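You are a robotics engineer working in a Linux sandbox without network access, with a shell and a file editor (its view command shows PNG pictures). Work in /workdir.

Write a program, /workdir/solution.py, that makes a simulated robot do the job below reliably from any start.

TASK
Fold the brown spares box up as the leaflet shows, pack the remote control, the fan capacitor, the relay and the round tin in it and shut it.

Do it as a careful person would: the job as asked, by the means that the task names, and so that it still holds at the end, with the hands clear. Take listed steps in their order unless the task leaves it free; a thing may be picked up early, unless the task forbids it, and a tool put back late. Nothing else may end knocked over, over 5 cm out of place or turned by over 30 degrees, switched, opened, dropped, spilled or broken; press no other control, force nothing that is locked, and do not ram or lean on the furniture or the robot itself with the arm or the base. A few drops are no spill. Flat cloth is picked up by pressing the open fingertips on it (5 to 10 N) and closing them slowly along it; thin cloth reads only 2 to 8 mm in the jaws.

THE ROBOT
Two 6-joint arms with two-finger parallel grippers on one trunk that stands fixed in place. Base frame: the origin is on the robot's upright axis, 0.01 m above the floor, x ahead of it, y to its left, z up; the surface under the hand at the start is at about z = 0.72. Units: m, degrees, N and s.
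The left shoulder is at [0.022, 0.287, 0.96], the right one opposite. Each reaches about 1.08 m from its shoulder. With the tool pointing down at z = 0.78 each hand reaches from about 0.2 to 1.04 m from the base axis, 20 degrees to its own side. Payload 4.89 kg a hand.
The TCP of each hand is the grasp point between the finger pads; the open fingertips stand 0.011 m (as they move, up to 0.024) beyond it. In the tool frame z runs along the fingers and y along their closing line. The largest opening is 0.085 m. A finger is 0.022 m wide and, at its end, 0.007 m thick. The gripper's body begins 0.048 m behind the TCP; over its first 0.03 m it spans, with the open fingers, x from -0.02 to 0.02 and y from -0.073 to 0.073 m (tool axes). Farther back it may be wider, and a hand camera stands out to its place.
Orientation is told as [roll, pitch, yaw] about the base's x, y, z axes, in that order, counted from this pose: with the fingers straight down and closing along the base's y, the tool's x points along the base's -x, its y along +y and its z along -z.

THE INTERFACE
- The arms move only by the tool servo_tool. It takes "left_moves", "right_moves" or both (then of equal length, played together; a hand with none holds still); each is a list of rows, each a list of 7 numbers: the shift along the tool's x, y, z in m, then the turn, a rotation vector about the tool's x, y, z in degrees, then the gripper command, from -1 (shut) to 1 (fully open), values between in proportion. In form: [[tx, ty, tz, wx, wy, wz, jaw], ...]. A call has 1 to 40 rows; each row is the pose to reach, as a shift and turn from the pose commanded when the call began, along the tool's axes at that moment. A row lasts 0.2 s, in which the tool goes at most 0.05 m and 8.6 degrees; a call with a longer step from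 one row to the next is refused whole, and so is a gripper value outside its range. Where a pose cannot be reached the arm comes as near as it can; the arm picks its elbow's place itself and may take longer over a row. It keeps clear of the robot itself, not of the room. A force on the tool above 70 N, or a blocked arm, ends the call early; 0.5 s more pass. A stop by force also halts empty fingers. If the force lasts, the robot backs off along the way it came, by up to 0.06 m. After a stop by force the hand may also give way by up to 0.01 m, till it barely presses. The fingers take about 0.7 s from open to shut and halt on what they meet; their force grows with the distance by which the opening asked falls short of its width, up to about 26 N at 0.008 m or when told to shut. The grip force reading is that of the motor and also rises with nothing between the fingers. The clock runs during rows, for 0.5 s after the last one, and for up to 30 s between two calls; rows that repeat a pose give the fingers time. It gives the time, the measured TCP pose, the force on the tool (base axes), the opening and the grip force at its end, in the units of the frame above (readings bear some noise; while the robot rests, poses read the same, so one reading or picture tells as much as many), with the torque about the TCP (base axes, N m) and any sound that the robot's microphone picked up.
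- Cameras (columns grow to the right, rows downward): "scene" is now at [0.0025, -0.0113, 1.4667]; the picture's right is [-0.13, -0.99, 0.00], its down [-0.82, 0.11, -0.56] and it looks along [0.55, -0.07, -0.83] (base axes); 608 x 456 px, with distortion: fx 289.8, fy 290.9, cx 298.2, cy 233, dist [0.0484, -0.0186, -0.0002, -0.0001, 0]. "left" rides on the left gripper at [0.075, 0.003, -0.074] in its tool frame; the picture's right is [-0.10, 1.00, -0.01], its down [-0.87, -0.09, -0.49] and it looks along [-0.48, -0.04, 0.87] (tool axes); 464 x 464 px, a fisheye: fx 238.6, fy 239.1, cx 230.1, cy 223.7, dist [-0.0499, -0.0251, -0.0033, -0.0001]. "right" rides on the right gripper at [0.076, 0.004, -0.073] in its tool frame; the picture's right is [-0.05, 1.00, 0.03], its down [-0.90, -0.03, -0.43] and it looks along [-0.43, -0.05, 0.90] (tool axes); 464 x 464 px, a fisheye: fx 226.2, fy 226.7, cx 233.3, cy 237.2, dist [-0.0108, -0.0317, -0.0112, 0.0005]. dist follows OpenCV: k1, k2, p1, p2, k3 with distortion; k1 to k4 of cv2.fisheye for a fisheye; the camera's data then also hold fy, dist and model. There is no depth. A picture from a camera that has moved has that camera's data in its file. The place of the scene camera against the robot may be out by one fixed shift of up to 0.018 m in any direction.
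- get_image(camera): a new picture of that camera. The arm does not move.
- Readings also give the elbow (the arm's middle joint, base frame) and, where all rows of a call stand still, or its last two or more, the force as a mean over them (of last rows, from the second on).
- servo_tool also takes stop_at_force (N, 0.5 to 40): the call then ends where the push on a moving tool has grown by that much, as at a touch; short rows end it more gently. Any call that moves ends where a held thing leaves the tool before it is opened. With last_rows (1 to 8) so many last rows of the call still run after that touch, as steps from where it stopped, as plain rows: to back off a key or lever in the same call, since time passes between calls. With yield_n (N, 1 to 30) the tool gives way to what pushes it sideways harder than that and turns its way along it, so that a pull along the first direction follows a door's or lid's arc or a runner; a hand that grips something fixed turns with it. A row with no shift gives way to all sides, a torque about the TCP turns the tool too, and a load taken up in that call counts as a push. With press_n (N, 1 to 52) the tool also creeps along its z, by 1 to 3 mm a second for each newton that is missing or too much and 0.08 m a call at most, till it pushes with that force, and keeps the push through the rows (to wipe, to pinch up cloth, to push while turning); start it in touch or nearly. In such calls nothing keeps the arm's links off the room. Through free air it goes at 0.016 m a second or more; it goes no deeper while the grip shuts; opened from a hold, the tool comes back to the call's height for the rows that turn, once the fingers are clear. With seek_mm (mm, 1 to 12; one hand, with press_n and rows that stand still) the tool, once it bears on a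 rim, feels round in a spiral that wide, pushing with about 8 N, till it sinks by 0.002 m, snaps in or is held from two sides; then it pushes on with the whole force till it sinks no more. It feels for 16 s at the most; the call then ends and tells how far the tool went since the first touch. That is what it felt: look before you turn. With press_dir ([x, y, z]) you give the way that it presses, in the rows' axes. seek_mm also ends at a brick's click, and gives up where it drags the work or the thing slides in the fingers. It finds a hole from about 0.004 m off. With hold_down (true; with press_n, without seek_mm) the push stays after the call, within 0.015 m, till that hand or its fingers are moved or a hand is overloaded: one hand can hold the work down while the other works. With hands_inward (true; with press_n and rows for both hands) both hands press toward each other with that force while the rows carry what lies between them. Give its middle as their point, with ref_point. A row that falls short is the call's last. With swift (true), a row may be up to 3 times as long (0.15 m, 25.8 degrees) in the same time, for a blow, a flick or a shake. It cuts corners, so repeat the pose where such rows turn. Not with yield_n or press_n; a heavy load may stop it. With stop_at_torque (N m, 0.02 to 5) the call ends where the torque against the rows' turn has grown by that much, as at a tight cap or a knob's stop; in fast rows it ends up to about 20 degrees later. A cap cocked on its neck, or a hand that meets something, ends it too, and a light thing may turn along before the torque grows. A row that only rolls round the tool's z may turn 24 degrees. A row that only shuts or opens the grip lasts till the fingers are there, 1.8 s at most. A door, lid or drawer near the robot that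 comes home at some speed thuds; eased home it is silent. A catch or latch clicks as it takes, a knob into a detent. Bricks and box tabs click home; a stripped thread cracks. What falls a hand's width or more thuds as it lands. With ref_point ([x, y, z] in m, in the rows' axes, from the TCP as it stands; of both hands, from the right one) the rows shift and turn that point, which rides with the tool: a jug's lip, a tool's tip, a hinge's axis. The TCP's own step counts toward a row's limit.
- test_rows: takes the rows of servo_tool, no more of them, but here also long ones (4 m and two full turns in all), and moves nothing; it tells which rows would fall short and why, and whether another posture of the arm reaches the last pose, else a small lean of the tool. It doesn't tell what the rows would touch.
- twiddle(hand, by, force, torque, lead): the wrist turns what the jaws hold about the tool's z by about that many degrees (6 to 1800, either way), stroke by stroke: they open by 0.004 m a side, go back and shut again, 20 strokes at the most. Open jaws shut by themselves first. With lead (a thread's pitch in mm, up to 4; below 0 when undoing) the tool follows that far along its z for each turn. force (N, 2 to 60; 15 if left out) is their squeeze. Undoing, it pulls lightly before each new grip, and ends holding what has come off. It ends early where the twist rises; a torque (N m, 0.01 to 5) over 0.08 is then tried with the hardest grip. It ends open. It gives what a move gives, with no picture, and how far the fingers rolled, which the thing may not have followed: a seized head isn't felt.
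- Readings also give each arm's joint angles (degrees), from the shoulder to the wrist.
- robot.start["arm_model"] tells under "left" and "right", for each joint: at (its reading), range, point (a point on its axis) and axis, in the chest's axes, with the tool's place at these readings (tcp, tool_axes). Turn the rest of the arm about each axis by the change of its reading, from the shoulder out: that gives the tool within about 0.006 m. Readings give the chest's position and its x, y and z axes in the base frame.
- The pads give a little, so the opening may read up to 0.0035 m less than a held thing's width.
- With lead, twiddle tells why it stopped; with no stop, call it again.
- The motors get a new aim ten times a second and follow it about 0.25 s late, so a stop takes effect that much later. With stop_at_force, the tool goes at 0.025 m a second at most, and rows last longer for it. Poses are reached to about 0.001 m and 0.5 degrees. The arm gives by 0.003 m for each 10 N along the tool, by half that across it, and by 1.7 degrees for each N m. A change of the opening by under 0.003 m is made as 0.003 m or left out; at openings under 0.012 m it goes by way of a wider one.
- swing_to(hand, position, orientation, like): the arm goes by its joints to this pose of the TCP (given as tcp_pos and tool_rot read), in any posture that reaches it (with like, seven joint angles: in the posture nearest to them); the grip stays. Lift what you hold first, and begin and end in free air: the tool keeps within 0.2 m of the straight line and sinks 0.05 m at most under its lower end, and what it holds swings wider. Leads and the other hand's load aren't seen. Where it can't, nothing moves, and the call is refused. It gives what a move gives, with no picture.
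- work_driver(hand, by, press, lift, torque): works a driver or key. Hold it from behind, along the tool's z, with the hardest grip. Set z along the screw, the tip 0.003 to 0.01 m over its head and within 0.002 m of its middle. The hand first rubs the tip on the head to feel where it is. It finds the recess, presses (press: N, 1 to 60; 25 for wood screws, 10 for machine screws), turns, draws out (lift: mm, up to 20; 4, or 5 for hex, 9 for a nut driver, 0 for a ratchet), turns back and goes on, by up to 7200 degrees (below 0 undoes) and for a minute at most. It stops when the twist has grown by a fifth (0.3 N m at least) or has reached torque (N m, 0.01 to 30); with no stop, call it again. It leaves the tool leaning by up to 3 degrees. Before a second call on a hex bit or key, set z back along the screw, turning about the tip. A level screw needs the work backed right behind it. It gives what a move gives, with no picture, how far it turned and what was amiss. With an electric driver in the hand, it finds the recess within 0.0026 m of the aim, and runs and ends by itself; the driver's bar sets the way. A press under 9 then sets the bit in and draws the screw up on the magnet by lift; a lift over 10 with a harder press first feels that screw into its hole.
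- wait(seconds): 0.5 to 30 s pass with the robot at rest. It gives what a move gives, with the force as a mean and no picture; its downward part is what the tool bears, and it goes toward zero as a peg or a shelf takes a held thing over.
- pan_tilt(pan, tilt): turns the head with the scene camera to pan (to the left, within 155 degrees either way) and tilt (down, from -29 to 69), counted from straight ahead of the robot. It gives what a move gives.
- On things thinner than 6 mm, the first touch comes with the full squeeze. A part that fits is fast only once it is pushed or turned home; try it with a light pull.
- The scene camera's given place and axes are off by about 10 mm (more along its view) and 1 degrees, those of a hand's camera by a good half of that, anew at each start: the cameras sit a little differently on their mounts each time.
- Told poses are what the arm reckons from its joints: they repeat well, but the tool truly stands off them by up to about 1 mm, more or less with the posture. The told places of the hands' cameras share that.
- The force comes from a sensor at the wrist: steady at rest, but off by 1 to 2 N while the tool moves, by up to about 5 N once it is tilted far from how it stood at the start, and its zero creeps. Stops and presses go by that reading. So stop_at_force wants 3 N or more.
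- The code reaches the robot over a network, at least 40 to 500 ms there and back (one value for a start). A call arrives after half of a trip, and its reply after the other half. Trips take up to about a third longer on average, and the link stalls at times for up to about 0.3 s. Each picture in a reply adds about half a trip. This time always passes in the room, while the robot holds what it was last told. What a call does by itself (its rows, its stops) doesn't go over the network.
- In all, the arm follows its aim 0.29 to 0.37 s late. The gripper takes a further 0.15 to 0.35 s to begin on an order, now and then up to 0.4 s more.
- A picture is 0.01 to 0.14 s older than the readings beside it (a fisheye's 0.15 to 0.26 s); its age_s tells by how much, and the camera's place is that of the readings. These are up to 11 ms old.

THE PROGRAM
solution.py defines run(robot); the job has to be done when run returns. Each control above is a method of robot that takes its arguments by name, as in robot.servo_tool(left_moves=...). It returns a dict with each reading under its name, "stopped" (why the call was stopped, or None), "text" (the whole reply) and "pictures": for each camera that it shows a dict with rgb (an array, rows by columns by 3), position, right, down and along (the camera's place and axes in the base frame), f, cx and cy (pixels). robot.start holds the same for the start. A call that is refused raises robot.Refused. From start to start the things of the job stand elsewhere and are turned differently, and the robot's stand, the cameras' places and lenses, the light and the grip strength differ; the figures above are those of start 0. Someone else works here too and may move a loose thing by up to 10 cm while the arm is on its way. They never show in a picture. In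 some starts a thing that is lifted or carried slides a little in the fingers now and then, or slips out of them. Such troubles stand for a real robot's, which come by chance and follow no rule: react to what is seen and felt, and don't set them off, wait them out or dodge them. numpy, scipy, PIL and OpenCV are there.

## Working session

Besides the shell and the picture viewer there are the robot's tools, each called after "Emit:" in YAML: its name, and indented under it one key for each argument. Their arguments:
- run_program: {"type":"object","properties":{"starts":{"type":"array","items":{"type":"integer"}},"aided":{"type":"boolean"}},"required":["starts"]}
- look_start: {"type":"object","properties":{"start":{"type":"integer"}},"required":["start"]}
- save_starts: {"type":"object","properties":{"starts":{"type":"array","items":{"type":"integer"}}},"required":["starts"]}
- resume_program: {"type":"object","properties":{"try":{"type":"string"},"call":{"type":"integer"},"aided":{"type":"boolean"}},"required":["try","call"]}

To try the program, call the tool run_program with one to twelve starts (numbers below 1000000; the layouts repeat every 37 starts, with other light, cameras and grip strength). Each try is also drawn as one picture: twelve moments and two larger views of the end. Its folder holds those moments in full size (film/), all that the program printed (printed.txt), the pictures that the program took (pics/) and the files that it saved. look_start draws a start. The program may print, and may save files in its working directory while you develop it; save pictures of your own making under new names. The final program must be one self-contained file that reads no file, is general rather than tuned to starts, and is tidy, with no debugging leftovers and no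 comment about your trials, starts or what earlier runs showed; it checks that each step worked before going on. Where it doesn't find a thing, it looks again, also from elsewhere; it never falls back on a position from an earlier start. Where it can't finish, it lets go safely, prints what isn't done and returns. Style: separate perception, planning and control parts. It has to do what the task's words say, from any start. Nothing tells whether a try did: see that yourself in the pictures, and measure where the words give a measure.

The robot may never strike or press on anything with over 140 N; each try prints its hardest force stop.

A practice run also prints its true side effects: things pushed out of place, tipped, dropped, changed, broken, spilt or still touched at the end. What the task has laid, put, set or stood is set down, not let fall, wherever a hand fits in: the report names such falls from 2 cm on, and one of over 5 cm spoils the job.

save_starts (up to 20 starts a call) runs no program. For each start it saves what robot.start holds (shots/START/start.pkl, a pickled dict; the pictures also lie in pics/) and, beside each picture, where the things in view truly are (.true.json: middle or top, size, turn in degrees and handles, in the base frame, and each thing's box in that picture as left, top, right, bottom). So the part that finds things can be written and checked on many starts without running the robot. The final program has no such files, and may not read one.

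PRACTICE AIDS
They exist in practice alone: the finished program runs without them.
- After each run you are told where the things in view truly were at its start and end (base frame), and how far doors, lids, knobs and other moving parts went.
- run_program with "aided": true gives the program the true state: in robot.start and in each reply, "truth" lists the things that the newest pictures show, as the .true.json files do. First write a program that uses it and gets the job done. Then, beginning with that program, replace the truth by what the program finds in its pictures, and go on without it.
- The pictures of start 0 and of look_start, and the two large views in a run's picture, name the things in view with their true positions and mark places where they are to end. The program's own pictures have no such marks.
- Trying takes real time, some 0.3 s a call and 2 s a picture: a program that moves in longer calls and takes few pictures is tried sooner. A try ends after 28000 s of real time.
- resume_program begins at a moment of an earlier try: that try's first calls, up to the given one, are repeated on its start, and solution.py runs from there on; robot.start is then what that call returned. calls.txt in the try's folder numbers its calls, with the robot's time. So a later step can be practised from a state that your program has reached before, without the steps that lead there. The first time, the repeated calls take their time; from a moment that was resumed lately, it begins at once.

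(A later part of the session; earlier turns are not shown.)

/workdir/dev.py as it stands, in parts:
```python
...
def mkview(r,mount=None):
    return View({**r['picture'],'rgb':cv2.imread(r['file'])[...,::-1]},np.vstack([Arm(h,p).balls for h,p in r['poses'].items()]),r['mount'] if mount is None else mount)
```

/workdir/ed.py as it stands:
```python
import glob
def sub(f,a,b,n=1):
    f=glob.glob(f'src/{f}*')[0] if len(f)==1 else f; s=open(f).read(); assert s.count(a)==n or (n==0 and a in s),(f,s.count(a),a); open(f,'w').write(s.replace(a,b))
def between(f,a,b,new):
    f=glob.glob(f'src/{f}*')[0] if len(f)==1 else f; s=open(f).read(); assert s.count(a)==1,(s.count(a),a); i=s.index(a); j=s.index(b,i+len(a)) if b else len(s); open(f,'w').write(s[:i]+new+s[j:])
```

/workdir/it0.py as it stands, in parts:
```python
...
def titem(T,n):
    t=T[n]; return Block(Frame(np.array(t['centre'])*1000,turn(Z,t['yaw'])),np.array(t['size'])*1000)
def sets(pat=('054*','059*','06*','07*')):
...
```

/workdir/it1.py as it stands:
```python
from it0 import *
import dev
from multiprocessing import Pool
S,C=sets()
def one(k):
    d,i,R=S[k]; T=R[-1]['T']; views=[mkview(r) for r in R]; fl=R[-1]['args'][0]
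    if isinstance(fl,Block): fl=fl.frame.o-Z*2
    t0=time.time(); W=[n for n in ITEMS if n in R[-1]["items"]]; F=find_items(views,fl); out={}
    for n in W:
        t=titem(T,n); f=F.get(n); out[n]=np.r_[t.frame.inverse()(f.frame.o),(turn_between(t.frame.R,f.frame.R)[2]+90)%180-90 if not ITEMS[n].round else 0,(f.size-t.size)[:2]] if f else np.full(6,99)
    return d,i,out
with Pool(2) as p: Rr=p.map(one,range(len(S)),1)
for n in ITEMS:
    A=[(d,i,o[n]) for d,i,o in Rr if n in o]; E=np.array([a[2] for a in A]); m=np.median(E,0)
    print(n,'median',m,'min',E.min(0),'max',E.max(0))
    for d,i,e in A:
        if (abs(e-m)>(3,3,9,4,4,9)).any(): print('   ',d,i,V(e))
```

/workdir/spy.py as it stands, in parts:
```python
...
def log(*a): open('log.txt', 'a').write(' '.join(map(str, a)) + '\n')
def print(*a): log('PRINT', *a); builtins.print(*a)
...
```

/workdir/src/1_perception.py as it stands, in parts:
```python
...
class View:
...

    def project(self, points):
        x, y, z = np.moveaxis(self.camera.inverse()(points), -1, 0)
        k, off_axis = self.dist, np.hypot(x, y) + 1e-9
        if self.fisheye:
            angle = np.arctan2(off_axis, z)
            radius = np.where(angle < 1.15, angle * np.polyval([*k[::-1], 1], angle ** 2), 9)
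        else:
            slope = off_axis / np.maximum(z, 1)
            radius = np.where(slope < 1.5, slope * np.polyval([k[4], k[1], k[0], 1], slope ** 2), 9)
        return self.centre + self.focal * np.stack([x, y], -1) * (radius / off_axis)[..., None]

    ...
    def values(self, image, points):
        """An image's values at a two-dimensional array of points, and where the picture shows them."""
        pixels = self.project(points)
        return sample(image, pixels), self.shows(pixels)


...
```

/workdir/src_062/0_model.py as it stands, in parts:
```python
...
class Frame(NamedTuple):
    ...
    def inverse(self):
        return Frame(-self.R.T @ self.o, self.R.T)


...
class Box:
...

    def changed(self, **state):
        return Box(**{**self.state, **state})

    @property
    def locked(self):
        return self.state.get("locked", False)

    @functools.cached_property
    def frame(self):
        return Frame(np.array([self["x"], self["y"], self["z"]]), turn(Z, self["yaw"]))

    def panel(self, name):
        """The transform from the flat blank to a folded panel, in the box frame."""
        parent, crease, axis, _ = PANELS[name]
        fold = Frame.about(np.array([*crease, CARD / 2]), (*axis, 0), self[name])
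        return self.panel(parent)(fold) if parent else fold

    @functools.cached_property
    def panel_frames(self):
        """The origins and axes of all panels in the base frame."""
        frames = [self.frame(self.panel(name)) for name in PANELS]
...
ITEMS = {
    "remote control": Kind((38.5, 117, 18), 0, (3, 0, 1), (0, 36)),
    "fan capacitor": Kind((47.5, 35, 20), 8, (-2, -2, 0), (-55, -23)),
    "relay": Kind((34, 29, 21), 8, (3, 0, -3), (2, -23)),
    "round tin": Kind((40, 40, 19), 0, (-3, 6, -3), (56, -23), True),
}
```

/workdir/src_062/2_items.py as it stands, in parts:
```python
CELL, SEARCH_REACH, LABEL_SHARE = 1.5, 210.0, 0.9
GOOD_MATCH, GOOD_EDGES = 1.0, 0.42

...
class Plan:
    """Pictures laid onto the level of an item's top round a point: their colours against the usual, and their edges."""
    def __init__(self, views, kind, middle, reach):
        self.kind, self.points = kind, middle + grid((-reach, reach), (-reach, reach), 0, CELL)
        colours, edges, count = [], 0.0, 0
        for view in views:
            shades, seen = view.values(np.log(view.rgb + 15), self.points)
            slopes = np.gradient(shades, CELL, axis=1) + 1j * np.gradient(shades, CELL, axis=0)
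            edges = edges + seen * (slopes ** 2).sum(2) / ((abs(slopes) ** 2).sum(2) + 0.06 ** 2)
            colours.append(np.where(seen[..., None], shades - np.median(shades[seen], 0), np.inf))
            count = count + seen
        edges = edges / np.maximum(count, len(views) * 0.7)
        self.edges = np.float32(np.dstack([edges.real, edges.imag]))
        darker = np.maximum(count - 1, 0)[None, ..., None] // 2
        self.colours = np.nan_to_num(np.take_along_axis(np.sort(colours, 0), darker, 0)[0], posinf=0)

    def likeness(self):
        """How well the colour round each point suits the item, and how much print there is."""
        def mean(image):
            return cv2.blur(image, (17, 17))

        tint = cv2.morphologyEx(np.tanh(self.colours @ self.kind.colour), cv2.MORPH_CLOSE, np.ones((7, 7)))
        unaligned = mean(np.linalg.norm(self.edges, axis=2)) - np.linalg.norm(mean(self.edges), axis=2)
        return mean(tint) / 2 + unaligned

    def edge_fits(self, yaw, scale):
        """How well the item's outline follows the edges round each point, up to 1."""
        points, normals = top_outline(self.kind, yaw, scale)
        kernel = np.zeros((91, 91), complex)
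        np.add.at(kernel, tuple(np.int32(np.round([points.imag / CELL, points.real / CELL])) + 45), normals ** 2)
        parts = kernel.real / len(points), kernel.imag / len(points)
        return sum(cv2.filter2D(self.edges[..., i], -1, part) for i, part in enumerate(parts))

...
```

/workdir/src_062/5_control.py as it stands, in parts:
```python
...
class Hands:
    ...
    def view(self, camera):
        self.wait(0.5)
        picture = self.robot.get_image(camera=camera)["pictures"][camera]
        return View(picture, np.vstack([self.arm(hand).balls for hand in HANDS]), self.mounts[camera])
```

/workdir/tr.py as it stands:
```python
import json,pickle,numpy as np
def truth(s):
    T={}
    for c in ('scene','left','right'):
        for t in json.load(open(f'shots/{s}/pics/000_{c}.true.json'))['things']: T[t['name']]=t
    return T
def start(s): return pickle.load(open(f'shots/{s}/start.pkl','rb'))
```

View /workdir/v/a.png

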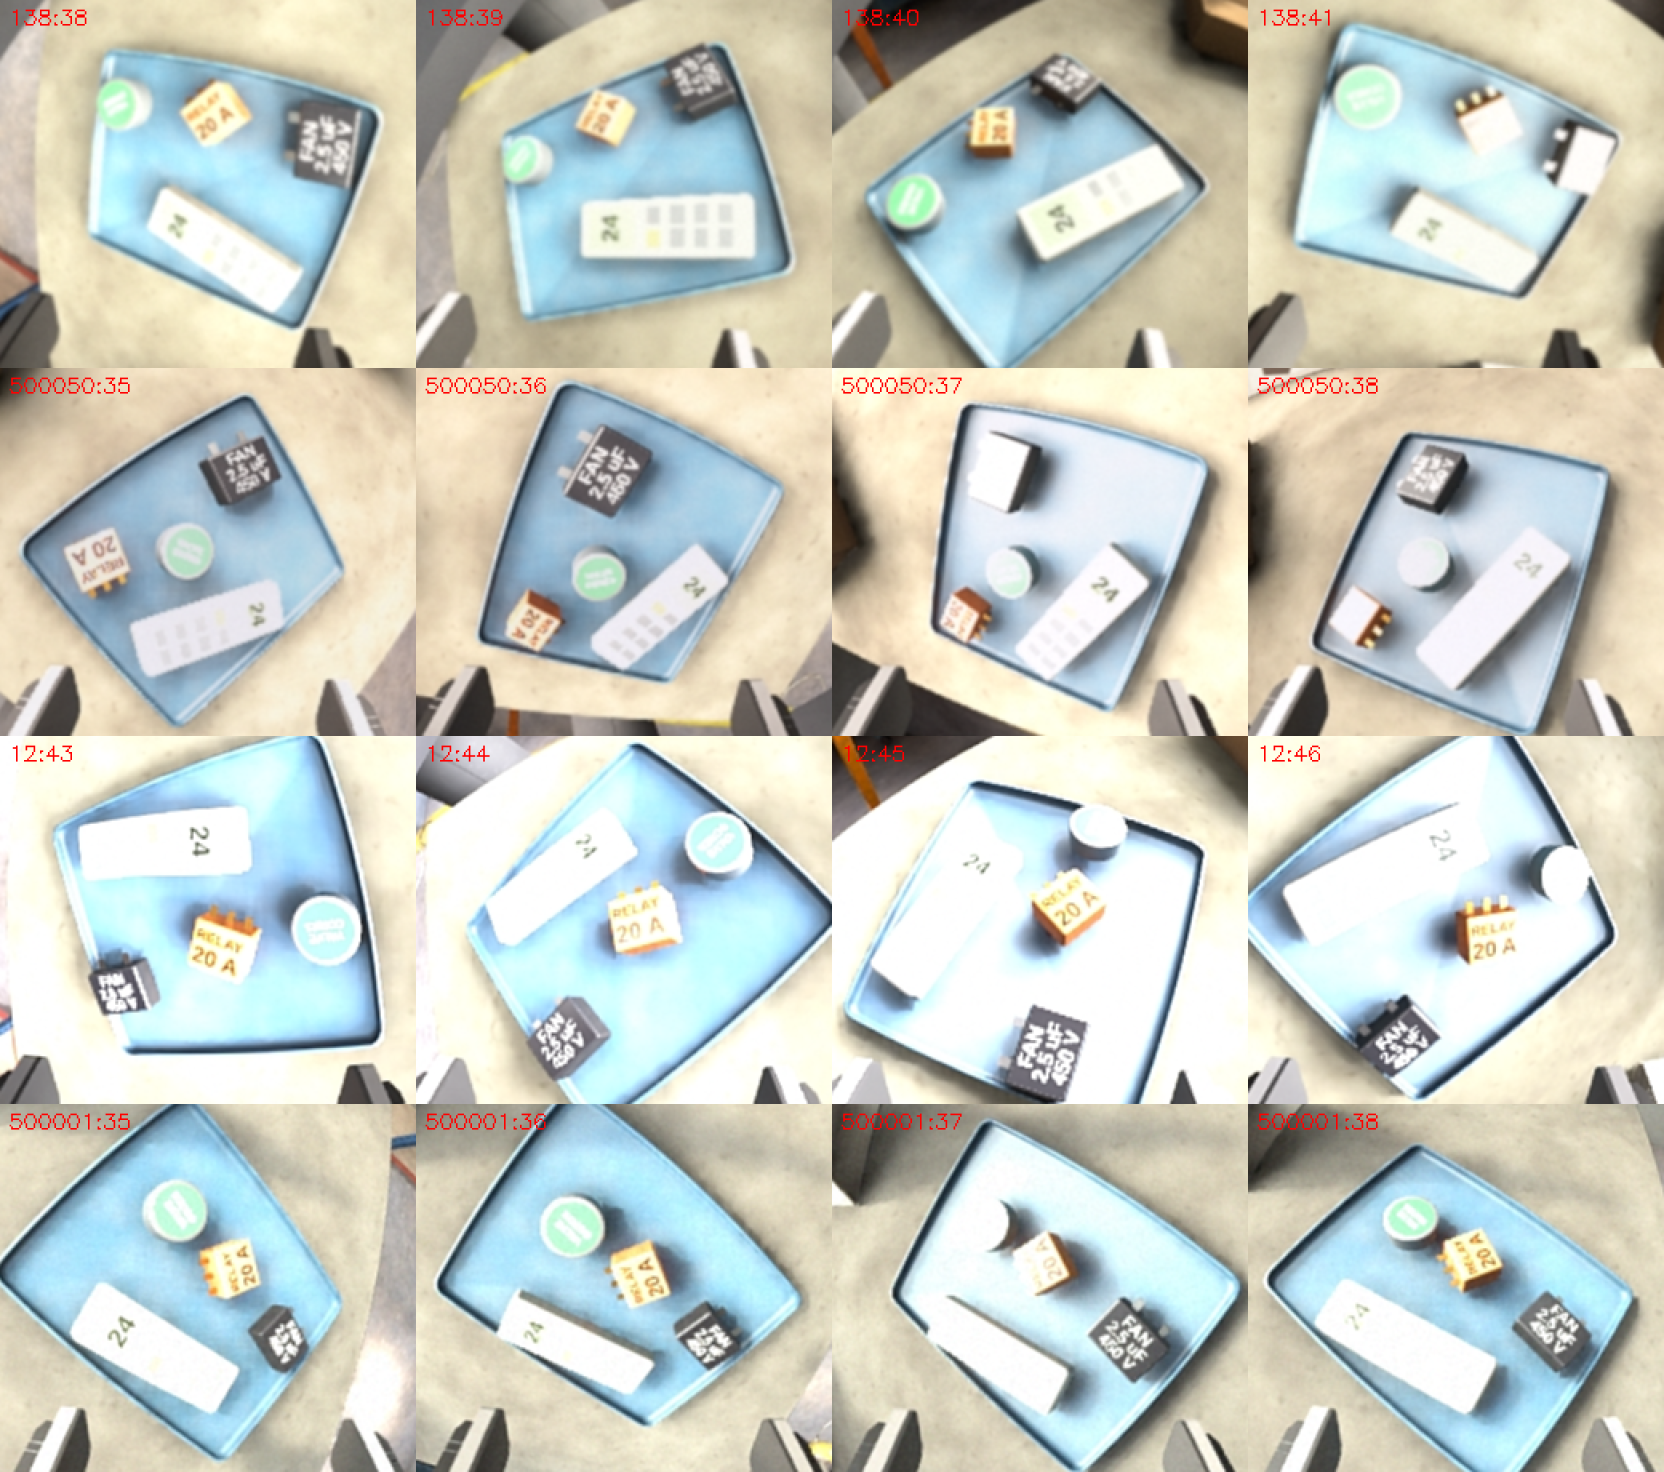

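```bash
cd /workdir && cat it0.py; cat it5.py; ./L 068_start500002 14 14 | grep -v "^  [0-9]* [LR]([-0-9. ]*)w8[45].[0-9] $" | cut -c1-330 | grep -E -A12 "CONFIRM(37|56)"
```

```text
from dev import *
def titem(T,n):
    t=T[n]; return Block(Frame(np.array(t['centre'])*1000,turn(Z,t['yaw'])),np.array(t['size'])*1000)
def sets(pat=('054*','059*','06*','07*')):
    S,C=[],[]
    for d in sorted(sum((glob.glob('runs/'+p) for p in pat),[])):
        if not os.path.exists(d+'/dev.pkl'): continue
        D=load(d); R=D['rec']
        for i,r in enumerate(R):
            if 'items' in r and r['T']: S.append((d[5:],i,R[i-r['count']+1:i+1]))
            if 'confirm' in r and r['T']: C.append((d[5:],i,r))
    return S,C
def wire(im,v,B,col,scale=1,rnd=False):
    c=np.array([(-1,-1),(1,-1),(1,1),(-1,1)]) if not rnd else np.array([(cos(a),sin(a)) for a in range(0,360,20)])
    P=v.project(B.frame(np.c_[c,np.ones(len(c))]*B.size/2)); cv2.polylines(im,[np.int32(((P+.5)*scale-.5)*16)],True,col,1,cv2.LINE_AA,4)
if __name__=='__main__':
    S,C=sets(); print(len(S),len(C)); ims=[]
    for d,i,R in S[::4][:5]:
        tray=R[-1]['args'][0]; P=Frame(tray.frame.o*(1,1,0),tray.frame.R)(grid((-135,135),(-135,135),tray.frame.o[2]-6+24,1)); L=[]
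        for r in R:
            v=mkview(r); im,seen=v.values(bgr(v),P); im[~seen]//=2; ims.append(im); L.append(np.where(seen[...,None],im,np.nan))
        ims+=[ims[0]*0]*(4-len(R)); ims.append(np.nan_to_num(np.nanmedian(L,0)).astype(np.uint8))
    montage(ims,5,1)
from it0 import *
import dev
S,C=sets(sys.argv[1:] or ('054*','059*','06*','07*')); rng=np.random.default_rng(0); SC=[]; m=Plan.match
def mm(*a): r=m(*a); SC.append(r[0]); return r
Plan.match=mm; dev.GOOD_EDGES=0; O={n:[] for n in ITEMS}; ims=[]
for d,i,r in C:
    n,it=r['confirm']; t=titem(r['T'],n); t=Block(Frame(t.frame(-Y*ITEMS[n].pins/2),t.frame.R),t.size-Y*ITEMS[n].pins); v=mkview(r)
    def moved(k): return Block(Frame(t.frame.o+k*unit(np.r_[rng.normal(size=2),0]),t.frame.R),t.size)
    f=confirm_item(v,n,moved(3)); s=SC[-1]
    for k in (20,30,40,50,70): confirm_item(v,n,moved(k))
    O[n].append(np.r_[s,max(SC[-5:]),t.frame.inverse()(f.frame.o),turn_between(t.frame.R,f.frame.R)[2]*(not ITEMS[n].round),(f.size-t.size)[:2]])
    if s<.5: print(d,i,n,O[n][-1]); im=bgr(v); wire(im,v,f,(0,0,255),1,ITEMS[n].round); im[v.clear<.9]//=2; ims.append(im)
np.set_printoptions(precision=2)
for n,o in O.items(): o=np.array(o); print(n,len(o),'\n',o.min(0),'\n',np.median(o,0),'\n',o.max(0))
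if ims: montage(ims[:8],4,.7)
 CONFIRM37 fan capacitor:(-1.8 -0.1 0.9 -0.6 -0.7 -0.7)
  394 R(-252.5 -257.5 45.8)w58.0 
  395 R(-252.9 -258.4 15.5)w58.0 stop_at_force=6.0 
  396 R(-252.9 -258.4 14.0)w50.4 
  397 R(-253.1 -258.6 83.6)w50.4 capacitor(-254.1 -261.8 83.2)166/0 
  398 R(-54.0 -22.8 81.2)w39.6 capacitor(-59.3 -30.4 12.2)92/0 !! stopped in row 12 (right hand): the held thing left the tool; the commanded pose is now the measured one
PRINT pack the fan capacitor: the item slipped out of the fingers
  399 R(-54.2 -23.1 82.9) 
  400 R(-54.2 -23.1 82.7)w8.0 
  401 R(-54.1 -23.0 142.8)w8.0 
  402 R(-54.1 -23.0 142.7)w8.0 
 LOOK38 err(0.3 -1.0 0.4 0.0) WT=90/85 IW=90/94 LW=93/90
 ITEMS42 fan capacitor:None relay:(-1.3 0.6 0.2 0.2 0.4 0.6) round tin:(-0.6 -0.5 0.3 -72.0 1.8 1.8)
--
 CONFIRM56 fan capacitor:(-0.3 -2.5 2.4 -0.8 -3.2 -2.5)
  499 R(-53.4 -30.8 96.6)w62.3 
  500 R(-52.8 -30.9 47.9)w62.3 stop_at_force=6.0 !! stopped in row 6 (right hand): the force on the tool changed by as much as was asked; the commanded pose now lies on the row's line, as far along as the tool got
PRINT pack the fan capacitor: a finger met something
  501 R(-52.9 -30.9 51.0)w62.3 
  502 R(-53.0 -30.8 53.3)w70.4 
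  503 R(-53.3 -30.8 113.0)w70.4 
  504 R(-53.2 -30.8 112.9)w70.4 
 LOOK57 err(1.0 -0.2 0.4 0.0) WT=90/86 IW=90/94 LW=93/90
 ITEMS61 fan capacitor:None
 ITEMS65 fan capacitor:(-0.4 -0.6 2.5 0.7 -3.9 -3.0)
 CONFIRM66 fan capacitor:(-0.4 -0.2 2.6 0.8 -4.3 -3.3)
  545 R(-55.0 -30.6 96.5)w62.3 
```

```bash
cd /workdir && cat > it6.py <<'E'
"""true versus false scores of the item finder"""
from it0 import *
import dev
from multiprocessing import Pool
S,C=sets(('059*','061*','062*','068*','069*','07*')); seen=set(); S2=[]
for s in S:
    k=(s[0].split('_')[1],len(s[2][-1]['items']),tuple(np.round(np.asarray(getattr(s[2][-1]['args'][0],'frame',s[2][-1]['args'][0])[0]).ravel()/100)))
    if k not in seen and (k[1]==4 or s[0]>'062'): seen.add(k); S2.append(s)
S=S2
if len(sys.argv)>1: exec(open(sys.argv[1]).read(),dev.__dict__)
def one(k):
    d,i,R=S[k]; T=R[-1]['T']; views=[mkview(r) for r in R]; fl=R[-1]['args'][0]
    if isinstance(fl,Block): fl=fl.frame.o-Z*2
    out={}
    for n,kind in dev.ITEMS.items():
        p=dev.Plan(views,kind,fl+Z*kind.size,SEARCH_REACH); L=p.likeness(); t=titem(T,n)
        E=np.max([p.edge_fits(y,s) for y in ([0] if kind.round else range(0,180,3)) for s in (.92,.98,1.04)],0); sc=E+L
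        near=np.linalg.norm((p.points-t.frame.o)[...,:2],axis=2)<9
        on={m:(abs(titem(T,m).frame.inverse()(p.points))<titem(T,m).size/2+10).all(2) for m in ITEMS}; anyon=np.any(list(on.values()),0); oth=anyon&~on[n]
        inr=np.linalg.norm((t.frame.o-fl)[:2])<170
        j=np.where(near,sc,-9).argmax(); f=np.where(~anyon,sc,-9).argmax()
        out[n]=(sc.flat[j] if inr else np.nan,E.flat[j] if inr else np.nan,sc.flat[f],E.flat[f],sc[oth].max() if oth.any() else 0)
    return d,i,out
with Pool(2) as p: Rr=p.map(one,range(len(S)),1)
print(len(S),'sets')
for n in ITEMS:
    A=[(d[9:]+':'+str(i),o[n]) for d,i,o in Rr]; E=np.array([a[1] for a in A]); print(n,'median',np.nanmedian(E,0).round(2).tolist())
    print('  low true ',*(f'{d} {e[0]:.2f}({e[1]:.2f})' for d,e in sorted((a for a in A if a[1][0]==a[1][0]),key=lambda a:a[1][0])[:6]))
    print('  high false',*(f'{d} {e[2]:.2f}({e[3]:.2f})' for d,e in sorted(A,key=lambda a:-a[1][2])[:6]))
    print('  on other ',*(f'{d} {e[4]:.2f}' for d,e in sorted(A,key=lambda a:-a[1][4])[:3]))
E
time python3 it6.py; grep -B3 -A1 "left the tool" runs/062_start134/log.txt | cut -c1-200 | tail -12; grep -l "slipped out" runs/*/log.txt
```

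```text
60 sets
remote control median [1.51, 0.75, 0.48, 0.19, 0.99]
  low true  12:55 0.52(0.41) 12:46 0.54(0.44) 12:71 0.56(0.41) 500050:38 0.80(0.57) 500050:47 0.96(0.62) 500001:47 0.96(0.54)
  high false 59:13 0.80(0.41) 500001:76 0.77(0.33) 131:36 0.77(0.30) 126:35 0.74(0.20) 500001:51 0.73(0.27) 138:62 0.73(0.21)
  on other  500002:55 1.37 126:35 1.23 500001:51 1.22
fan capacitor median [1.61, 0.65, 0.82, 0.15, 0.89]
  low true  26:35 1.33(0.61) 500062:47 1.37(0.54) 2:36 1.38(0.65) 138:41 1.38(0.62) 500052:35 1.40(0.53) 500002:55 1.41(0.56)
  high false 125:38 0.97(0.33) 12:75 0.95(0.19) 138:41 0.95(0.29) 500001:76 0.94(0.23) 12:59 0.94(0.22) 500052:35 0.94(0.23)
  on other  12:75 1.34 12:59 1.33 125:38 1.26
relay median [1.58, 0.74, 0.59, 0.1, 0.9]
  low true  138:51 1.13(0.55) 500050:38 1.14(0.72) 138:62 1.15(0.66) 138:41 1.18(0.58) 12:46 1.26(0.50) 35:13 1.31(0.63)
  high false 138:62 0.78(0.28) 500050:51 0.77(0.18) 8:36 0.76(0.15) 500002:55 0.74(0.17) 3:34 0.71(0.17) 12:75 0.70(0.23)
  on other  6:34 1.32 5:35 1.30 124:35 1.21
round tin median [1.37, 0.68, 0.52, 0.16, 1.02]
  low true  138:51 0.71(0.41) 138:58 0.76(0.42) 138:41 0.78(0.43) 500050:38 0.80(0.48) 500001:47 0.83(0.48) 500001:72 0.84(0.51)
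  high false 500072:35 0.70(0.24) 5:35 0.70(0.24) 500052:35 0.69(0.28) 2:36 0.64(0.19) 500072:45 0.63(0.21) 7:40 0.63(0.25)
  on other  12:59 1.24 135:38 1.21 12:75 1.21
--
  440 R(-119.6 -247.7 42.6)w47.2 
  441 R(-119.5 -247.6 13.5)w47.2 stop_at_force=6.0 
  442 R(-119.5 -247.6 12.0)w35.6 
  443 R(-119.5 -248.3 79.1)w2.3 relay(-119.8 -248.1 14.2)-47/0 !! stopped in row 3 (right hand): the held thing left the tool; the commanded pose is now the measured one
PRINT pack the relay: the item slipped out of the fingers
--
  516 R(1.3 -83.6 94.9)w70.4 
  517 R(1.9 -60.8 77.1)w70.7F(-0.8 -3.7 -0.7) BW=86 LID=73 FL=104 
  518 L(1.7 36.8 52.6)w81.2F(-1.8 2.7 7.3) R(1.8 -67.5 63.5)w70.7 LID=81 FL=94 
  519 R(2.2 -88.3 64.3)w70.4 BW=88 !! stopped in row 3 (left hand): the held thing left the tool; the commanded pose is now the measured one
  520 Fl(-0.7 -0.1 1.8) R(1.8 -114.2 36.8)w70.4 
runs/059_start35/log.txt
runs/062_start134/log.txt
runs/068_start500002/log.txt
real	2m28.981s
user	4m45.858s
sys	0m5.230s
```

```bash
cd /workdir && python3 - <<'E'
s=open('src/2_items.py').read()
open('xa.py','w').write(s.replace("np.log(view.rgb + 15)","np.log(view.raw + 15) - 0.4 * np.log(1.12 - view.raw / max(view.raw.max(), 225))").replace("0.06 ** 2","0.075 ** 2"))
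open('xb.py','w').write(s.replace("np.log(view.rgb + 15)","np.log(view.raw + 15) + 1.0 * (view.raw / max(np.percentile(view.raw, 99), 210)) ** 3").replace("0.06 ** 2","0.075 ** 2"))
E
python3 it6.py xa.py; python3 it6.py xb.py
```

```text
60 sets
remote control median [1.65, 0.78, 0.62, 0.2, 1.11]
  low true  12:46 0.67(0.47) 12:55 0.70(0.45) 12:71 0.74(0.45) 500001:38 1.13(0.61) 500001:47 1.13(0.60) 500050:38 1.16(0.68)
  high false 138:62 0.93(0.23) 131:36 0.91(0.34) 500001:76 0.90(0.35) 59:13 0.87(0.41) 12:75 0.85(0.08) 500001:51 0.85(0.30)
  on other  500002:55 1.45 500001:51 1.33 126:35 1.32
fan capacitor median [1.69, 0.66, 0.88, 0.18, 0.93]
  low true  26:35 1.40(0.61) 500052:35 1.42(0.53) 500062:47 1.45(0.48) 500002:55 1.45(0.56) 2:36 1.50(0.70) 121:42 1.50(0.68)
  high false 2:36 1.01(0.19) 125:38 1.01(0.36) 15:13 1.00(0.26) 500072:35 0.99(0.43) 5:35 0.99(0.33) 138:62 0.98(0.26)
  on other  12:75 1.47 12:59 1.45 125:38 1.40
relay median [1.7, 0.79, 0.62, 0.11, 0.91]
  low true  500050:38 1.33(0.79) 138:51 1.37(0.64) 138:41 1.41(0.67) 500052:35 1.46(0.72) 35:13 1.48(0.71) 138:62 1.50(0.73)
  high false 138:62 0.83(0.10) 500050:51 0.78(0.19) 8:36 0.78(0.15) 500001:51 0.77(0.09) 61:13 0.77(0.11) 500002:55 0.76(0.16)
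  on other  9:36 1.46 6:34 1.33 500072:35 1.30
round tin median [1.51, 0.75, 0.57, 0.13, 1.2]
  low true  12:46 1.07(0.70) 12:55 1.13(0.70) 500001:47 1.21(0.59) 500050:38 1.23(0.63) 500001:38 1.23(0.59) 500001:72 1.24(0.63)
  high false 500072:35 0.91(0.27) 500072:45 0.83(0.09) 5:35 0.77(0.28) 61:13 0.73(0.21) 500004:35 0.73(0.19) 500052:35 0.72(0.29)
  on other  12:59 1.43 9:36 1.38 135:38 1.38
60 sets
remote control median [1.71, 0.81, 0.69, 0.22, 1.17]
  low true  12:46 0.68(0.48) 12:55 0.72(0.47) 12:71 0.77(0.46) 500001:47 1.15(0.61) 500001:38 1.15(0.62) 500072:35 1.21(0.64)
  high false 131:36 0.99(0.36) 138:62 0.99(0.23) 500001:76 0.93(0.24) 59:13 0.90(0.41) 12:75 0.88(0.09) 500001:51 0.88(0.32)
  on other  500002:55 1.49 126:35 1.35 500001:51 1.35
fan capacitor median [1.7, 0.66, 0.9, 0.19, 0.97]
  low true  500052:35 1.41(0.52) 26:35 1.42(0.61) 500002:55 1.47(0.56) 500062:47 1.48(0.49) 500001:76 1.53(0.61) 2:36 1.53(0.71)
  high false 500072:35 1.05(0.44) 15:13 1.04(0.24) 125:38 1.04(0.38) 2:36 1.04(0.19) 500050:47 1.03(0.29) 5:35 1.02(0.34)
  on other  12:75 1.51 12:59 1.48 125:38 1.48
relay median [1.75, 0.81, 0.61, 0.11, 0.95]
  low true  500050:38 1.38(0.81) 138:51 1.43(0.67) 138:41 1.46(0.69) 500052:35 1.48(0.73) 35:13 1.51(0.72) 19:13 1.55(0.79)
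  high false 138:62 0.88(0.14) 500001:76 0.83(0.25) 500001:51 0.82(0.09) 31:13 0.81(0.19) 61:13 0.81(0.10) 500050:51 0.80(0.25)
  on other  9:36 1.64 126:35 1.41 6:34 1.35
round tin median [1.59, 0.81, 0.6, 0.13, 1.29]
  low true  12:46 1.13(0.71) 12:55 1.18(0.71) 500001:47 1.26(0.62) 500001:38 1.28(0.62) 500001:72 1.29(0.66) 500050:38 1.33(0.69)
  high false 500072:35 0.94(0.27) 500072:45 0.87(0.10) 61:13 0.78(0.21) 500004:35 0.78(0.11) 5:35 0.78(0.30) 59:13 0.76(0.23)
  on other  26:35 1.52 125:38 1.50 9:36 1.49
```

```bash
cd /workdir && python3 - <<'E'
from ed import *
sub('2',"view.values(np.log(view.rgb + 15), self.points)","view.values(view.tones, self.points)")
sub('2',"0.06 ** 2","0.075 ** 2")
sub('2',"return mean(tint) / 2 + unaligned","return 0.4 * mean(tint) + 0.6 * unaligned")
sub('2',"GOOD_MATCH, GOOD_EDGES = 1.0, 0.42","GOOD_MATCH, GOOD_EDGES = 0.95, 0.45")
sub('1','''    def project(self, points):''','''    @functools.cached_property
    def tones(self):
        """The picture on a scale that spreads both its shadows and its highlights."""
        return np.log(self.raw + 15) + (self.raw / max(float(np.percentile(self.raw, 99)), 210)) ** 3

    def project(self, points):''')
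sub('it1.py',"S,C=sets()","S,C=sets(sys.argv[1:] or ('059*','061*','062*','068*','069*','07*'))")
sub('it1.py',"    for n in W:\n","    for n in W:\n        if np.linalg.norm((titem(T,n).frame.o-fl)[:2])>190 and n not in F: continue\n")
sub('it1.py',"print(n,'median',m,'min',E.min(0),'max',E.max(0))","print(n,len(E),'median',m)")
E
python3 it1.py; python3 it5.py '061*' '062*' '068*'
```

```text
remote control 54 median [ 0.4 -0.2  0.2  0.  -0.6 -1.3]
    059_start59 13 (3.1 -4.4 0.1 -0.2 -2.6 -7.2)
    062_start125 38 (-3.0 -0.4 0.2 0.9 -0.8 -0.9)
    068_start12 46 (99.0 99.0 99.0 99.0 99.0 99.0)
    068_start12 55 (99.0 99.0 99.0 99.0 99.0 99.0)
    068_start12 64 (99.0 99.0 99.0 99.0 99.0 99.0)
    068_start12 71 (99.0 99.0 99.0 99.0 99.0 99.0)
    068_start12 80 (99.0 99.0 99.0 99.0 99.0 99.0)
    068_start12 89 (99.0 99.0 99.0 99.0 99.0 99.0)
fan capacitor 56 median [-0.4 -4.4  0.3 -0.2 -2.4 -9.2]
    061_start2 36 (2.7 -6.0 0.1 -0.2 -2.8 -9.5)
relay 62 median [-0.2 -4.1 -1.1  0.2  0.2 -8. ]
    068_start12 46 (-0.3 -5.8 0.1 -0.2 -4.2 -11.7)
round tin 81 median [ 0.2  0.1  0.4  0.  -1.  -1. ]
061_start6 37 fan capacitor [ 0.4  0.2  2.   0.6  0.8 -0.7 -1.4  0.1]
068_start138 46 relay [ 0.4  0.3 -0.4  2.6  1.4 -2.2 -3.5 -2.8]
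068_start500072 40 relay [ 0.5  0.2 -2.1  3.6  1.2 -1.8 -2.  -0.4]
068_start500072 46 relay [ 0.5  0.2 -2.1  3.3  1.6 -1.3 -3.3 -1.5]
remote control 29 
 [ 0.55  0.29 -1.53 -3.5  -0.37 -1.14 -2.75 -8.07] 
 [ 0.85  0.5   0.35  0.03  0.41 -0.01 -1.26 -3.14] 
 [0.95 0.68 2.89 2.8  1.38 0.77 0.46 1.81]
fan capacitor 35 
 [ 0.42  0.2  -2.32 -2.69 -1.04 -1.26 -4.81 -2.96] 
 [ 0.8   0.35 -0.22  0.07  0.08  0.17 -2.46 -1.12] 
 [0.95 0.56 2.14 3.36 1.63 1.67 0.41 1.19]
relay 34 
 [ 0.39  0.15 -2.27 -2.24 -0.67 -2.55 -3.47 -3.28] 
 [ 0.88  0.3   0.04  0.21  0.64 -0.21 -0.86 -0.61] 
 [0.93 0.61 2.19 3.63 2.23 1.56 1.82 1.7 ]
round tin 28 
 [ 0.7   0.09 -2.   -1.79 -1.01 -0.   -4.58 -4.58] 
 [ 0.85  0.2  -0.19 -0.33 -0.02  0.   -2.75 -2.75] 
 [ 0.93  0.45  3.05  2.01  1.06 -0.    0.31  0.31]
```

```bash
cd /workdir && cat src/4_planner.py
```

```text
# ======================================================================================
# Planning: where the box has to stand, which strokes fit, and the ways between them
# ======================================================================================

ARM_GAP, CARD_GAP, SAFE_HEIGHT, VIEW_DISTANCE = 5.0, 18.0, 80.0, 180.0
PARKING = {LEFT: (370,), RIGHT: (-370, -550, -730)}
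DETOURS = [Z * rise for rise in (0, 60, 140, 230)] + [
    (aside * cos(way), aside * sin(way), rise)
    for aside in (50, 120, 220) for rise in (20, 90, 200) for way in range(0, 360, 45)]


def clears_card(box, stroke):
    """Whether only the pads meet the card at the end of each move."""
    for move in stroke:
        box = box.changed(**move.folds)
        pose = box.frame(move.poses[-1])
        if box.clearance(placed(hand_balls(max(round(pose.w), 4))[1], pose)) < -2:
            return False
    return True


def edge_shifts(box, eye, names):
    """The rays from an eye to the box's edges, and how visibly each edge shifts with each named value."""
    points = box.rim()
    rays, distances = unit(points - eye), np.linalg.norm(points - eye, axis=1)
    across = unit(np.cross(rays, box.rim(np.cross(EDGE_OUTWARD, Z)) - points))
    across *= np.sign((across * (box.rim(EDGE_OUTWARD) - points)).sum(1))[:, None]
    beyond = np.min([box.depth(eye, unit(points + across * out - eye)) for out in (3, 8)], 0)
    contrast = np.where(np.isinf(beyond), 1, 0.4 * (beyond > distances + 8))
    shifts = [((box.changed(**{name: box[name] + 1}).rim() - points) * across).sum(1) for name in names]
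    return rays, np.transpose(shifts * contrast * np.minimum(1, 250 / distances))


def remoteness(place, other):
    """About how far the corners of the base move between two places of the box."""
    return np.linalg.norm(place.frame.o - other.frame.o) + 1.2 * abs(place["yaw"] - other["yaw"])


def slide_path(box, place):
    """The boxes on the way from one place to another."""
    return [box.changed(**{key: box[key] + (place[key] - box[key]) * share for key in ("x", "y", "yaw")})
            for share in steps(0, 1, 0.125)]


def within_reach(hand, pose):
    """A pose, shifted toward or away from the shoulder as far as the arm needs."""
    for _ in range(6):
        arm = Arm(hand, pose)
        shift = max(0, 22 - arm.near_slack) - max(0, 12 - arm.far_slack)
        if abs(shift) < 1:
            break
        pose = pose.shifted(*arm.outward * shift)
    return pose


def glide(hand, start, goal):
    """Poses toward a goal, in which the wrist's last joint turns evenly."""
    first_roll, last_roll = Arm(hand, start).roll, Arm(hand, goal).roll
    shift, tilt = goal.p - start.p, swing(start.R[:, 2], goal.R[:, 2])
    poses = []
    for share in steps(0, 1, 1 / max(np.linalg.norm(shift) / 15, abs(last_roll - first_roll) / 8,
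                                     np.linalg.norm(tilt) / 6, 1)):
        pose = within_reach(hand, Pose(start.p + shift * share, turn(tilt, share) @ start.R, goal.w))
        excess = first_roll + (last_roll - first_roll) * share - Arm(hand, pose).roll
        poses.append(pose._replace(R=pose.R @ turn(Z, SIGN[hand] * excess)))
    return poses[:-1] + [goal]


class Planner:
    """Keeps arms and box within reach, clear of each other and clear of what else is on the table."""

    def __init__(self, home, leaflet, tray):
        self.home, self.table, self.tray = home, home["z"], tray
        unsurveyed = Block(home.frame(Frame(np.array([300.0, 650.0, 85.0]), np.eye(3))), np.array([600, 600, 170]))
        self.obstacles = [leaflet.grown(12), unsurveyed]
        self.loaded_tray = [tray.grown((4, 4, 16))] if tray else []
        corners = np.array([(x, y, -1) for x in (-1, 1) for y in (-1, 1)]) / 2
        feet = [home.frame(corners * (2 * HALF_WIDTH, 2 * LID_START, 0)), home.frame([(0, LID_END, 0)]),
                *(block.frame(corners * block.size) for block in (leaflet, tray) if block)]
        self.known_table = cv2.convexHull(np.float32(np.vstack(feet)[:, :2]))
        self.parkings = {hand: [within_reach(hand, Pose(home.frame((-80, y, 290)), axes(), 0)) for y in PARKING[hand]]
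                         for hand in HANDS}
        self.awkward = []

    def slack(self, arm, over_tray=False):
        """How far an arm is from the nearest of its limits and of the obstacles."""
        blocks = self.obstacles + ([] if over_tray else self.loaded_tray)
        return min(arm.far_slack - 8, arm.near_slack - 15, 170 - abs(arm.roll),
                   (arm.body[:, 2] - arm.body[:, 3]).min() - self.table - 2,
                   *(block.clearance(arm.balls) for block in blocks))

    def swept(self, hand, stroke, place):
        """Balls round all that an arm sweeps in a stroke, or None where it can't make the stroke."""
        balls = []
        for pose in (pose for move in stroke for pose in move.poses[:-1:4] + move.poses[-1:]):
            arm = Arm(hand, place.frame(pose))
            if self.slack(arm) < 0:
                return None
            balls.append(arm.body)
        return np.vstack(balls)

    def clears_parked(self, hand, balls):
        """Whether the other hand can park clear of an arm's balls."""
        return any(gap(balls, Arm(OTHER[hand], pose).body) > ARM_GAP for pose in self.parkings[OTHER[hand]])

    def choose(self, place, options):
        """A stroke for each hand that has options, such that the arms keep apart; or None.

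        The hand named first is the last to arrive.
        """
        @functools.cache
        def swept(hand, number):
            return self.swept(hand, options[hand][number], place)

        def possible(hand):
            return ((stroke, swept(hand, number)) for number, stroke in enumerate(options.get(hand, ()))
                    if swept(hand, number) is not None)

        def gets_in(stroke, other_stroke):
            entry, other_pose = place.frame(stroke[0].poses[0]), place.frame(other_stroke[0].poses[-1])
            start, other_arm = self.parking(hand, [other_pose]), Arm(OTHER[hand], other_pose)
            if gap(Arm(hand, start).body, other_arm.body) < CARD_GAP:
                start = within_reach(hand, entry.shifted(z=3 * SAFE_HEIGHT))
            return self.route(hand, start, entry, place.changed(**stroke[0].folds), other_arm)

        hand = next(iter(options))
        for stroke, balls in possible(hand):
            if OTHER[hand] not in options and self.clears_parked(hand, balls):
                return {hand: stroke}
            for other_stroke, other_balls in possible(OTHER[hand]):
                if gap(balls, other_balls) > ARM_GAP and gets_in(stroke, other_stroke):
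                    return {hand: stroke, OTHER[hand]: other_stroke}
        return None

    def box_clearance(self, box):
        rim = np.insert(box.rim(), 3, 0, 1)
        return np.array([block.clearance(rim) for block in self.obstacles + self.loaded_tray])

    def places(self, box):
        """Where the box stands, then the places near its first one that it can slide to; none that proved awkward."""
        yaws = self.home["yaw"] + np.arange(-45, 76, 15) if grips(box) else [box["yaw"]]
        middles = self.home.frame(grid((-120, 121), (-180, 101), 0, 20)).reshape(-1, 3)
        places = [box.changed(x=x, y=y, yaw=yaw) for x, y, _ in middles for yaw in yaws
                  if cv2.pointPolygonTest(self.known_table, (x, y), True) > 55]
        least = np.minimum(self.box_clearance(box) - 1, 0)
        for place in [box, *sorted(places, key=lambda place: remoteness(place, box) + remoteness(place, self.home) / 2)]:
            if (all(remoteness(place, other) > 10 for other in self.awkward)
                    and all((self.box_clearance(passed) >= least).all() for passed in slide_path(box, place)[::-3])):
                yield place

    def stage(self, box, ways):
        """The nearest place for the box at which one of some ways to do a step fits, and the strokes of its phases.

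        A way is a list of phases; a phase gives each hand the strokes that it may choose from.
        """
        ways = [[{hand: [stroke for stroke in strokes if clears_card(box, stroke)] for hand, strokes in phase.items()}
                 for phase in way] for way in ways]
        for place in self.places(box):
            for way in ways:
                chosen = list(itertools.takewhile(bool, (self.choose(place, phase) for phase in way)))
                if len(chosen) == len(way):
                    return place, chosen
        raise Failed("the hands can't get at the box")

    def carrying_hold(self, hand, holds, box, place):
        """The first of some holds that a hand can keep while the box slides to a place, or None."""
        path = [box, *slide_path(box, place)]
        for hold in holds:
            rolls = [Arm(hand, passed.frame(hold[-1].poses[-1])).roll for passed in path]
            sweeps = (self.swept(hand, hold, passed) for passed in path)
            if (np.ptp(rolls) < 180 and clears_card(box, hold[:1])
                    and all(balls is not None and self.clears_parked(hand, balls) for balls in sweeps)):
                return hold
        return None

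    def free_looks(self, hand, eye, target, box, other_arm):
        """The poses, with their arms, in which a hand has room to look from an eye at a target."""
        for pose in looking(eye, target):
            arm = Arm(hand, pose)
            if self.slack(arm) > 0 and min(box.clearance(arm.balls), gap(arm.balls, other_arm.balls)) > 15:
                yield pose, arm

    def viewpoint(self, hand, eye, target, roll, box, other_arm):
        """A pose that looks at a target from as near an eye as the arm allows, its wrist nearest to a roll."""
        outward = unit((eye - SHOULDER[hand]) * (1, 1, 0))
        for shift in (0, -30, 30, -60, 60, -100, 100, -150, 150):
            looks = list(self.free_looks(hand, eye + outward * shift, target, box, other_arm))
            if looks:
                return min(looks, key=lambda look: abs(look[1].roll - roll))[0]
        return None

    def best_viewpoints(self, hand, now, box, creases, other_arm):
        """Poses that show the box's place and some creases, the most telling first and all well apart."""
        rim, roll, ranked = box.rim(), Arm(hand, now).roll, []
        target = np.mean([rim.mean(0)] + [rim[edges_beyond(name)].mean(0) for name in creases], 0)
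        height = max(rim[:, 2].max() - self.table, WALL) + VIEW_DISTANCE
        for eye in box.frame(grid((-210, 131), (-280, 281), height, 80)).reshape(-1, 3):
            rays, shifts = edge_shifts(box, eye, ("x", "y", "yaw", *creases))
            for pose, arm in self.free_looks(hand, eye, target, box, other_arm):
                balls = np.vstack([arm.balls, other_arm.balls])
                seen = (rays @ pose.R @ CAMERA_AXIS > cos(48)) & ~hidden(eye, rays, balls)
                variance = np.trace(np.linalg.inv(shifts[seen].T @ shifts[seen] + 0.01 * np.eye(shifts.shape[1])))
                effort = np.linalg.norm(pose.p - now.p) + 3 * abs(arm.roll - roll)
                ranked.append((np.log(variance) + effort / 2500, eye, pose))
        while ranked:
            _, eye, pose = min(ranked, key=lambda option: option[0])
            ranked = [option for option in ranked if np.linalg.norm(option[1] - eye) > 100]
            yield pose

    def transfer(self, box, options):
        """The nearest place for the box at which a hand can make one of some grasps; that hand and the grasp."""
        def reaches(hand, pose):
            arms = [Arm(hand, pose.shifted(z=rise)) for rise in (0, SAFE_HEIGHT)]
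            return all(self.slack(arm, True) > 0 and self.clears_parked(hand, arm.body) for arm in arms)

        options = [(hand, pick, put) for hand in (RIGHT, LEFT) for _, pick, put in options if reaches(hand, pick)]
        for place in self.places(box):
            fitting = [(abs(Arm(hand, pick).roll - Arm(hand, place.frame(put)).roll) + 400 * (hand == LEFT), hand, pick, put)
                       for hand, pick, put in options if reaches(hand, place.frame(put))]
            if fitting:
                return place, *min(fitting, key=lambda option: option[0])[1:]
        raise Failed("no hand reaches both the item and the box")

    def parking(self, hand, other_poses):
        """A pose high up on a hand's own side of the work, well clear of some poses of the other hand."""
        def room(pose):
            return min([gap(Arm(hand, pose).body, Arm(OTHER[hand], other).body) for other in other_poses] + [120])

        return max(self.parkings[hand], key=room)

    def route(self, hand, start, goal, box, other_arm):
        """A free way up from a start and across to a goal, or to above a low one; or None."""
        def has_room(arm, margin=0.0):
            apart = min(gap(arm.body, other_arm.balls), gap(arm.hand, other_arm.balls) - margin)
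            return min(self.slack(arm, True), apart) > -4

        def free(pose):
            margin = min([CARD_GAP] + [np.linalg.norm(pose.p - end.p) / 5 for end in (start, goal)])
            arm = Arm(hand, pose)
            return has_room(arm, margin) and box.clearance(arm.balls) > margin - 2

        def ways_out(end):
            rises = steps(0, max(0, self.table + SAFE_HEIGHT - end.tip[2]), 10)
            lift = (within_reach(hand, end.shifted(z=rise)) for rise in rises)
            *_, top = end, *itertools.takewhile(lambda pose: has_room(Arm(hand, pose)), lift)
            for detour in DETOURS:
                poses = glide(hand, top, within_reach(hand, top.shifted(*detour)))
                if all(map(free, poses)):
                    yield [top] + poses

        for out, back in zip(ways_out(start), ways_out(goal)):
            across = glide(hand, out[-1], back[-1])
            if all(map(free, across)):
                return out + across + back[::-1]
        return None
```

```bash
cd /workdir && tail -22 src/0_model.py && cat mock.py | head -80
```

```text
        leave = np.where(slopes > 0, crossings, np.inf).min(1)
        return np.where(enter < leave, enter, np.inf).min(0)


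class Kind(NamedTuple):
    """What an item is like, and its place in the box.

    Pins may stand off its usual size along y; its colour weighs red, green and blue against the table's.
    """
    size: tuple
    pins: float
    colour: tuple
    slot: tuple
    round: bool = False


ITEMS = {
    "remote control": Kind((38.5, 117, 18), 0, (3, 0, 1), (0, 36)),
    "fan capacitor": Kind((47.5, 35, 20), 8, (-2, -2, 0), (-55, -23)),
    "relay": Kind((34, 29, 21), 8, (3, 0, -3), (2, -23)),
    "round tin": Kind((40, 40, 19), 0, (-3, 6, -3), (56, -23), True),
}
"""Kinematic dry run of the whole job on a layout."""
from dev import *
import dev,builtins
SC=pickle.load(open('scenes.pkl','rb'))
class Mock:
    class Refused(Exception): pass
    def __init__(s,n):
        r=start(n); s.P={h:rpose(r,h) for h in HANDS}; s.t=s.least=s.calls=0; s.worst={}; s.job=None; s.start=s.reply()
    def reply(s):
        r=dict(stopped=None,text='heard: click')
        for h,p in s.P.items(): r.update({h+'_tcp_pos':p.p/1000,h+'_tool_rot':Rotation.from_matrix(p.R@DOWN).as_euler('xyz',degrees=True),h+'_grip_width':p.w/1000,h+'_ft_force':[0,0,0]})
        return r
    def note(s,k,v): s.worst[k]=min(s.worst.get(k,999),v)
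    def servo_tool(s,left_moves=None,right_moves=None,**kw):
        M={h:m for h,m in zip(HANDS,(left_moves,right_moves)) if m}; P0=dict(s.P); n=len(list(M.values())[0]); assert 0<n<=40
        for i in range(n):
            for h,m in M.items():
                r=np.array(m[i]); q=Pose(P0[h].p+P0[h].R@r[:3]*1000,P0[h].R@turn(r[3:6],1),max(s.least,(r[6]+1)*42.5))
                assert np.linalg.norm(q.p-s.P[h].p)<50 and np.linalg.norm(turn_between(q.R,s.P[h].R))<8.6
                s.P[h]=q
            A={h:Arm(h,s.P[h]) for h in HANDS}; s.note('gap',gap(A[LEFT].balls,A[RIGHT].balls))
            for h in M:
                a=A[h]; s.note('far',a.far_slack); s.note('near',a.near_slack); s.note('roll',176-abs(a.roll))
                for k,b in zip(('leaf','bin'),s.job.planner.obstacles): s.note(k,b.clearance(a.balls)+6)
        if 'press_n' in kw:
            for h in M:
                if s.P[h].tip[2]-s.job.box['z']<30: s.P[h]=s.P[h].shifted(z=s.job.box['z']+3.5-Arm(h,s.P[h]).pads[:,2].min())
        s.t+=n*.2+.8; s.calls+=1; return s.reply()
    def wait(s,seconds): s.t+=seconds; return s.reply()
def why(pl,box,hand,stroke):
    W={}; b=box
    def note(k,v): W[k]=min(W.get(k,999),v)
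    for i,mv in enumerate(stroke):
        b=b.changed(**mv.folds); p=b.frame(mv.poses[-1]); note(f'card{i}',b.clearance(placed(hand_balls(max(4,round(p.w)))[1],p))+2)
        for p in mv.poses:
            a=Arm(hand,box.frame(p)); note('far',a.far_slack-8); note('near',a.near_slack-15); note('roll',170-abs(a.roll)); note('tab',(a.body[:,2]-a.body[:,3]).min()-pl.table-2)
            for k,o in zip(('leaf','bin','tray'),pl.obstacles+pl.loaded_tray): note(k,o.clearance(a.balls))
    return ','.join(f'{k}{v:.0f}' for k,v in W.items() if v<0) or 'ok'
def explain(self,box,ways,stage=Planner.stage):
    ways=[[{h:list(S) for h,S in d.items()} for d in w] for w in ways]
    try: return stage(self,box,ways)
    except Failed:
        if os.environ.get('WHY'):
            for d in sum(ways,[]):
                for h,S in d.items(): print('  ',h,' | '.join(why(self,box,h,s) for s in S[:int(os.environ['WHY'])]))
        raise
Planner.stage=explain
def mock_items(n,job,m):
    T=truth(n)
    dev.find_items=lambda v,*a:{k:Block(Frame(np.array(T[k]['centre'])*1000,turn(Z,T[k]['yaw'])),np.array(T[k]['size'])*1000-Y*ITEMS[k].pins) for k in ITEMS}
    dev.confirm_item=lambda v,k,item:item
    pu=job.pick_up
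    def pick_up(h,k,p):
        m.ev.append(f'{h[0]}:{k.split()[-1][:3]}:{job.next_grasps()[1][0][0]:.0f}'); m.least=p.w-10
        try: return pu(h,k,p)
        finally: m.least=0
    job.pick_up=pick_up
def dry(n,verbose=False):
    m=Mock(n); job=m.job=Job(m); b=tbox(n); sc=SC[n%37]
    dev.find_leaflet=lambda *a:Block(Frame(*sc[0]),sc[1]); dev.find_tray=lambda *a:Block(Frame(*sc[2]),sc[3])
    dev.find_blank=lambda *a:(1,b); dev.fit=lambda box,views,*a,**k:(box,[1]*len(views)); dev.search_box=dev.locate=lambda box,*a:box
    class V: fisheye=True
    rng=np.random.default_rng(n+1000*int(os.environ.get('SEED',0)))
    if 'SEED' in os.environ:
        N=lambda s:np.r_[rng.normal(0,s,2),0]; sc=[(sc[0][0]+N(8),sc[0][1]),sc[1],(sc[2][0]+N(5),sc[2][1]),sc[3]]
        dev.locate=lambda box,v,loose,unknown:box.changed(x=box['x']+rng.normal(0,1.5),y=box['y']+rng.normal(0,1.5),yaw=box['yaw']+rng.normal(0,.6),**{k:box[k]+rng.uniform(-3,3) for k in unknown})
    job.hands.view=lambda *a:V
    ev=m.ev=[]; sl=job.slide; vf=job.view_from
    def slide(p,*a): q=b.frame.inverse()(p.frame.o); ev.append(f"slide({q[0]:.0f},{q[1]:.0f},{p['yaw']-b['yaw']:.0f})"); sl(p,*a)
    def view_from(*a,**k):
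        v=vf(*a,**k)
        if v is None: ev.append('noview')
        return v
    job.slide=slide; job.view_from=view_from; out=f'{n}:'; t0=time.time()
    if 'mock_items' in globals(): mock_items(n,job,m)
    for i,(label,step) in enumerate(job.steps()):
        m.worst={}; ev.clear(); fail=False; t=time.time()
        for k in range(3):
            try: step(); fail=False; job.planner.awkward.clear(); break
            except Failed as e: ev.append(('FAIL ' if k==2 else 'retry ')+str(e)[4:]); fail=True; job.recover(e)
```

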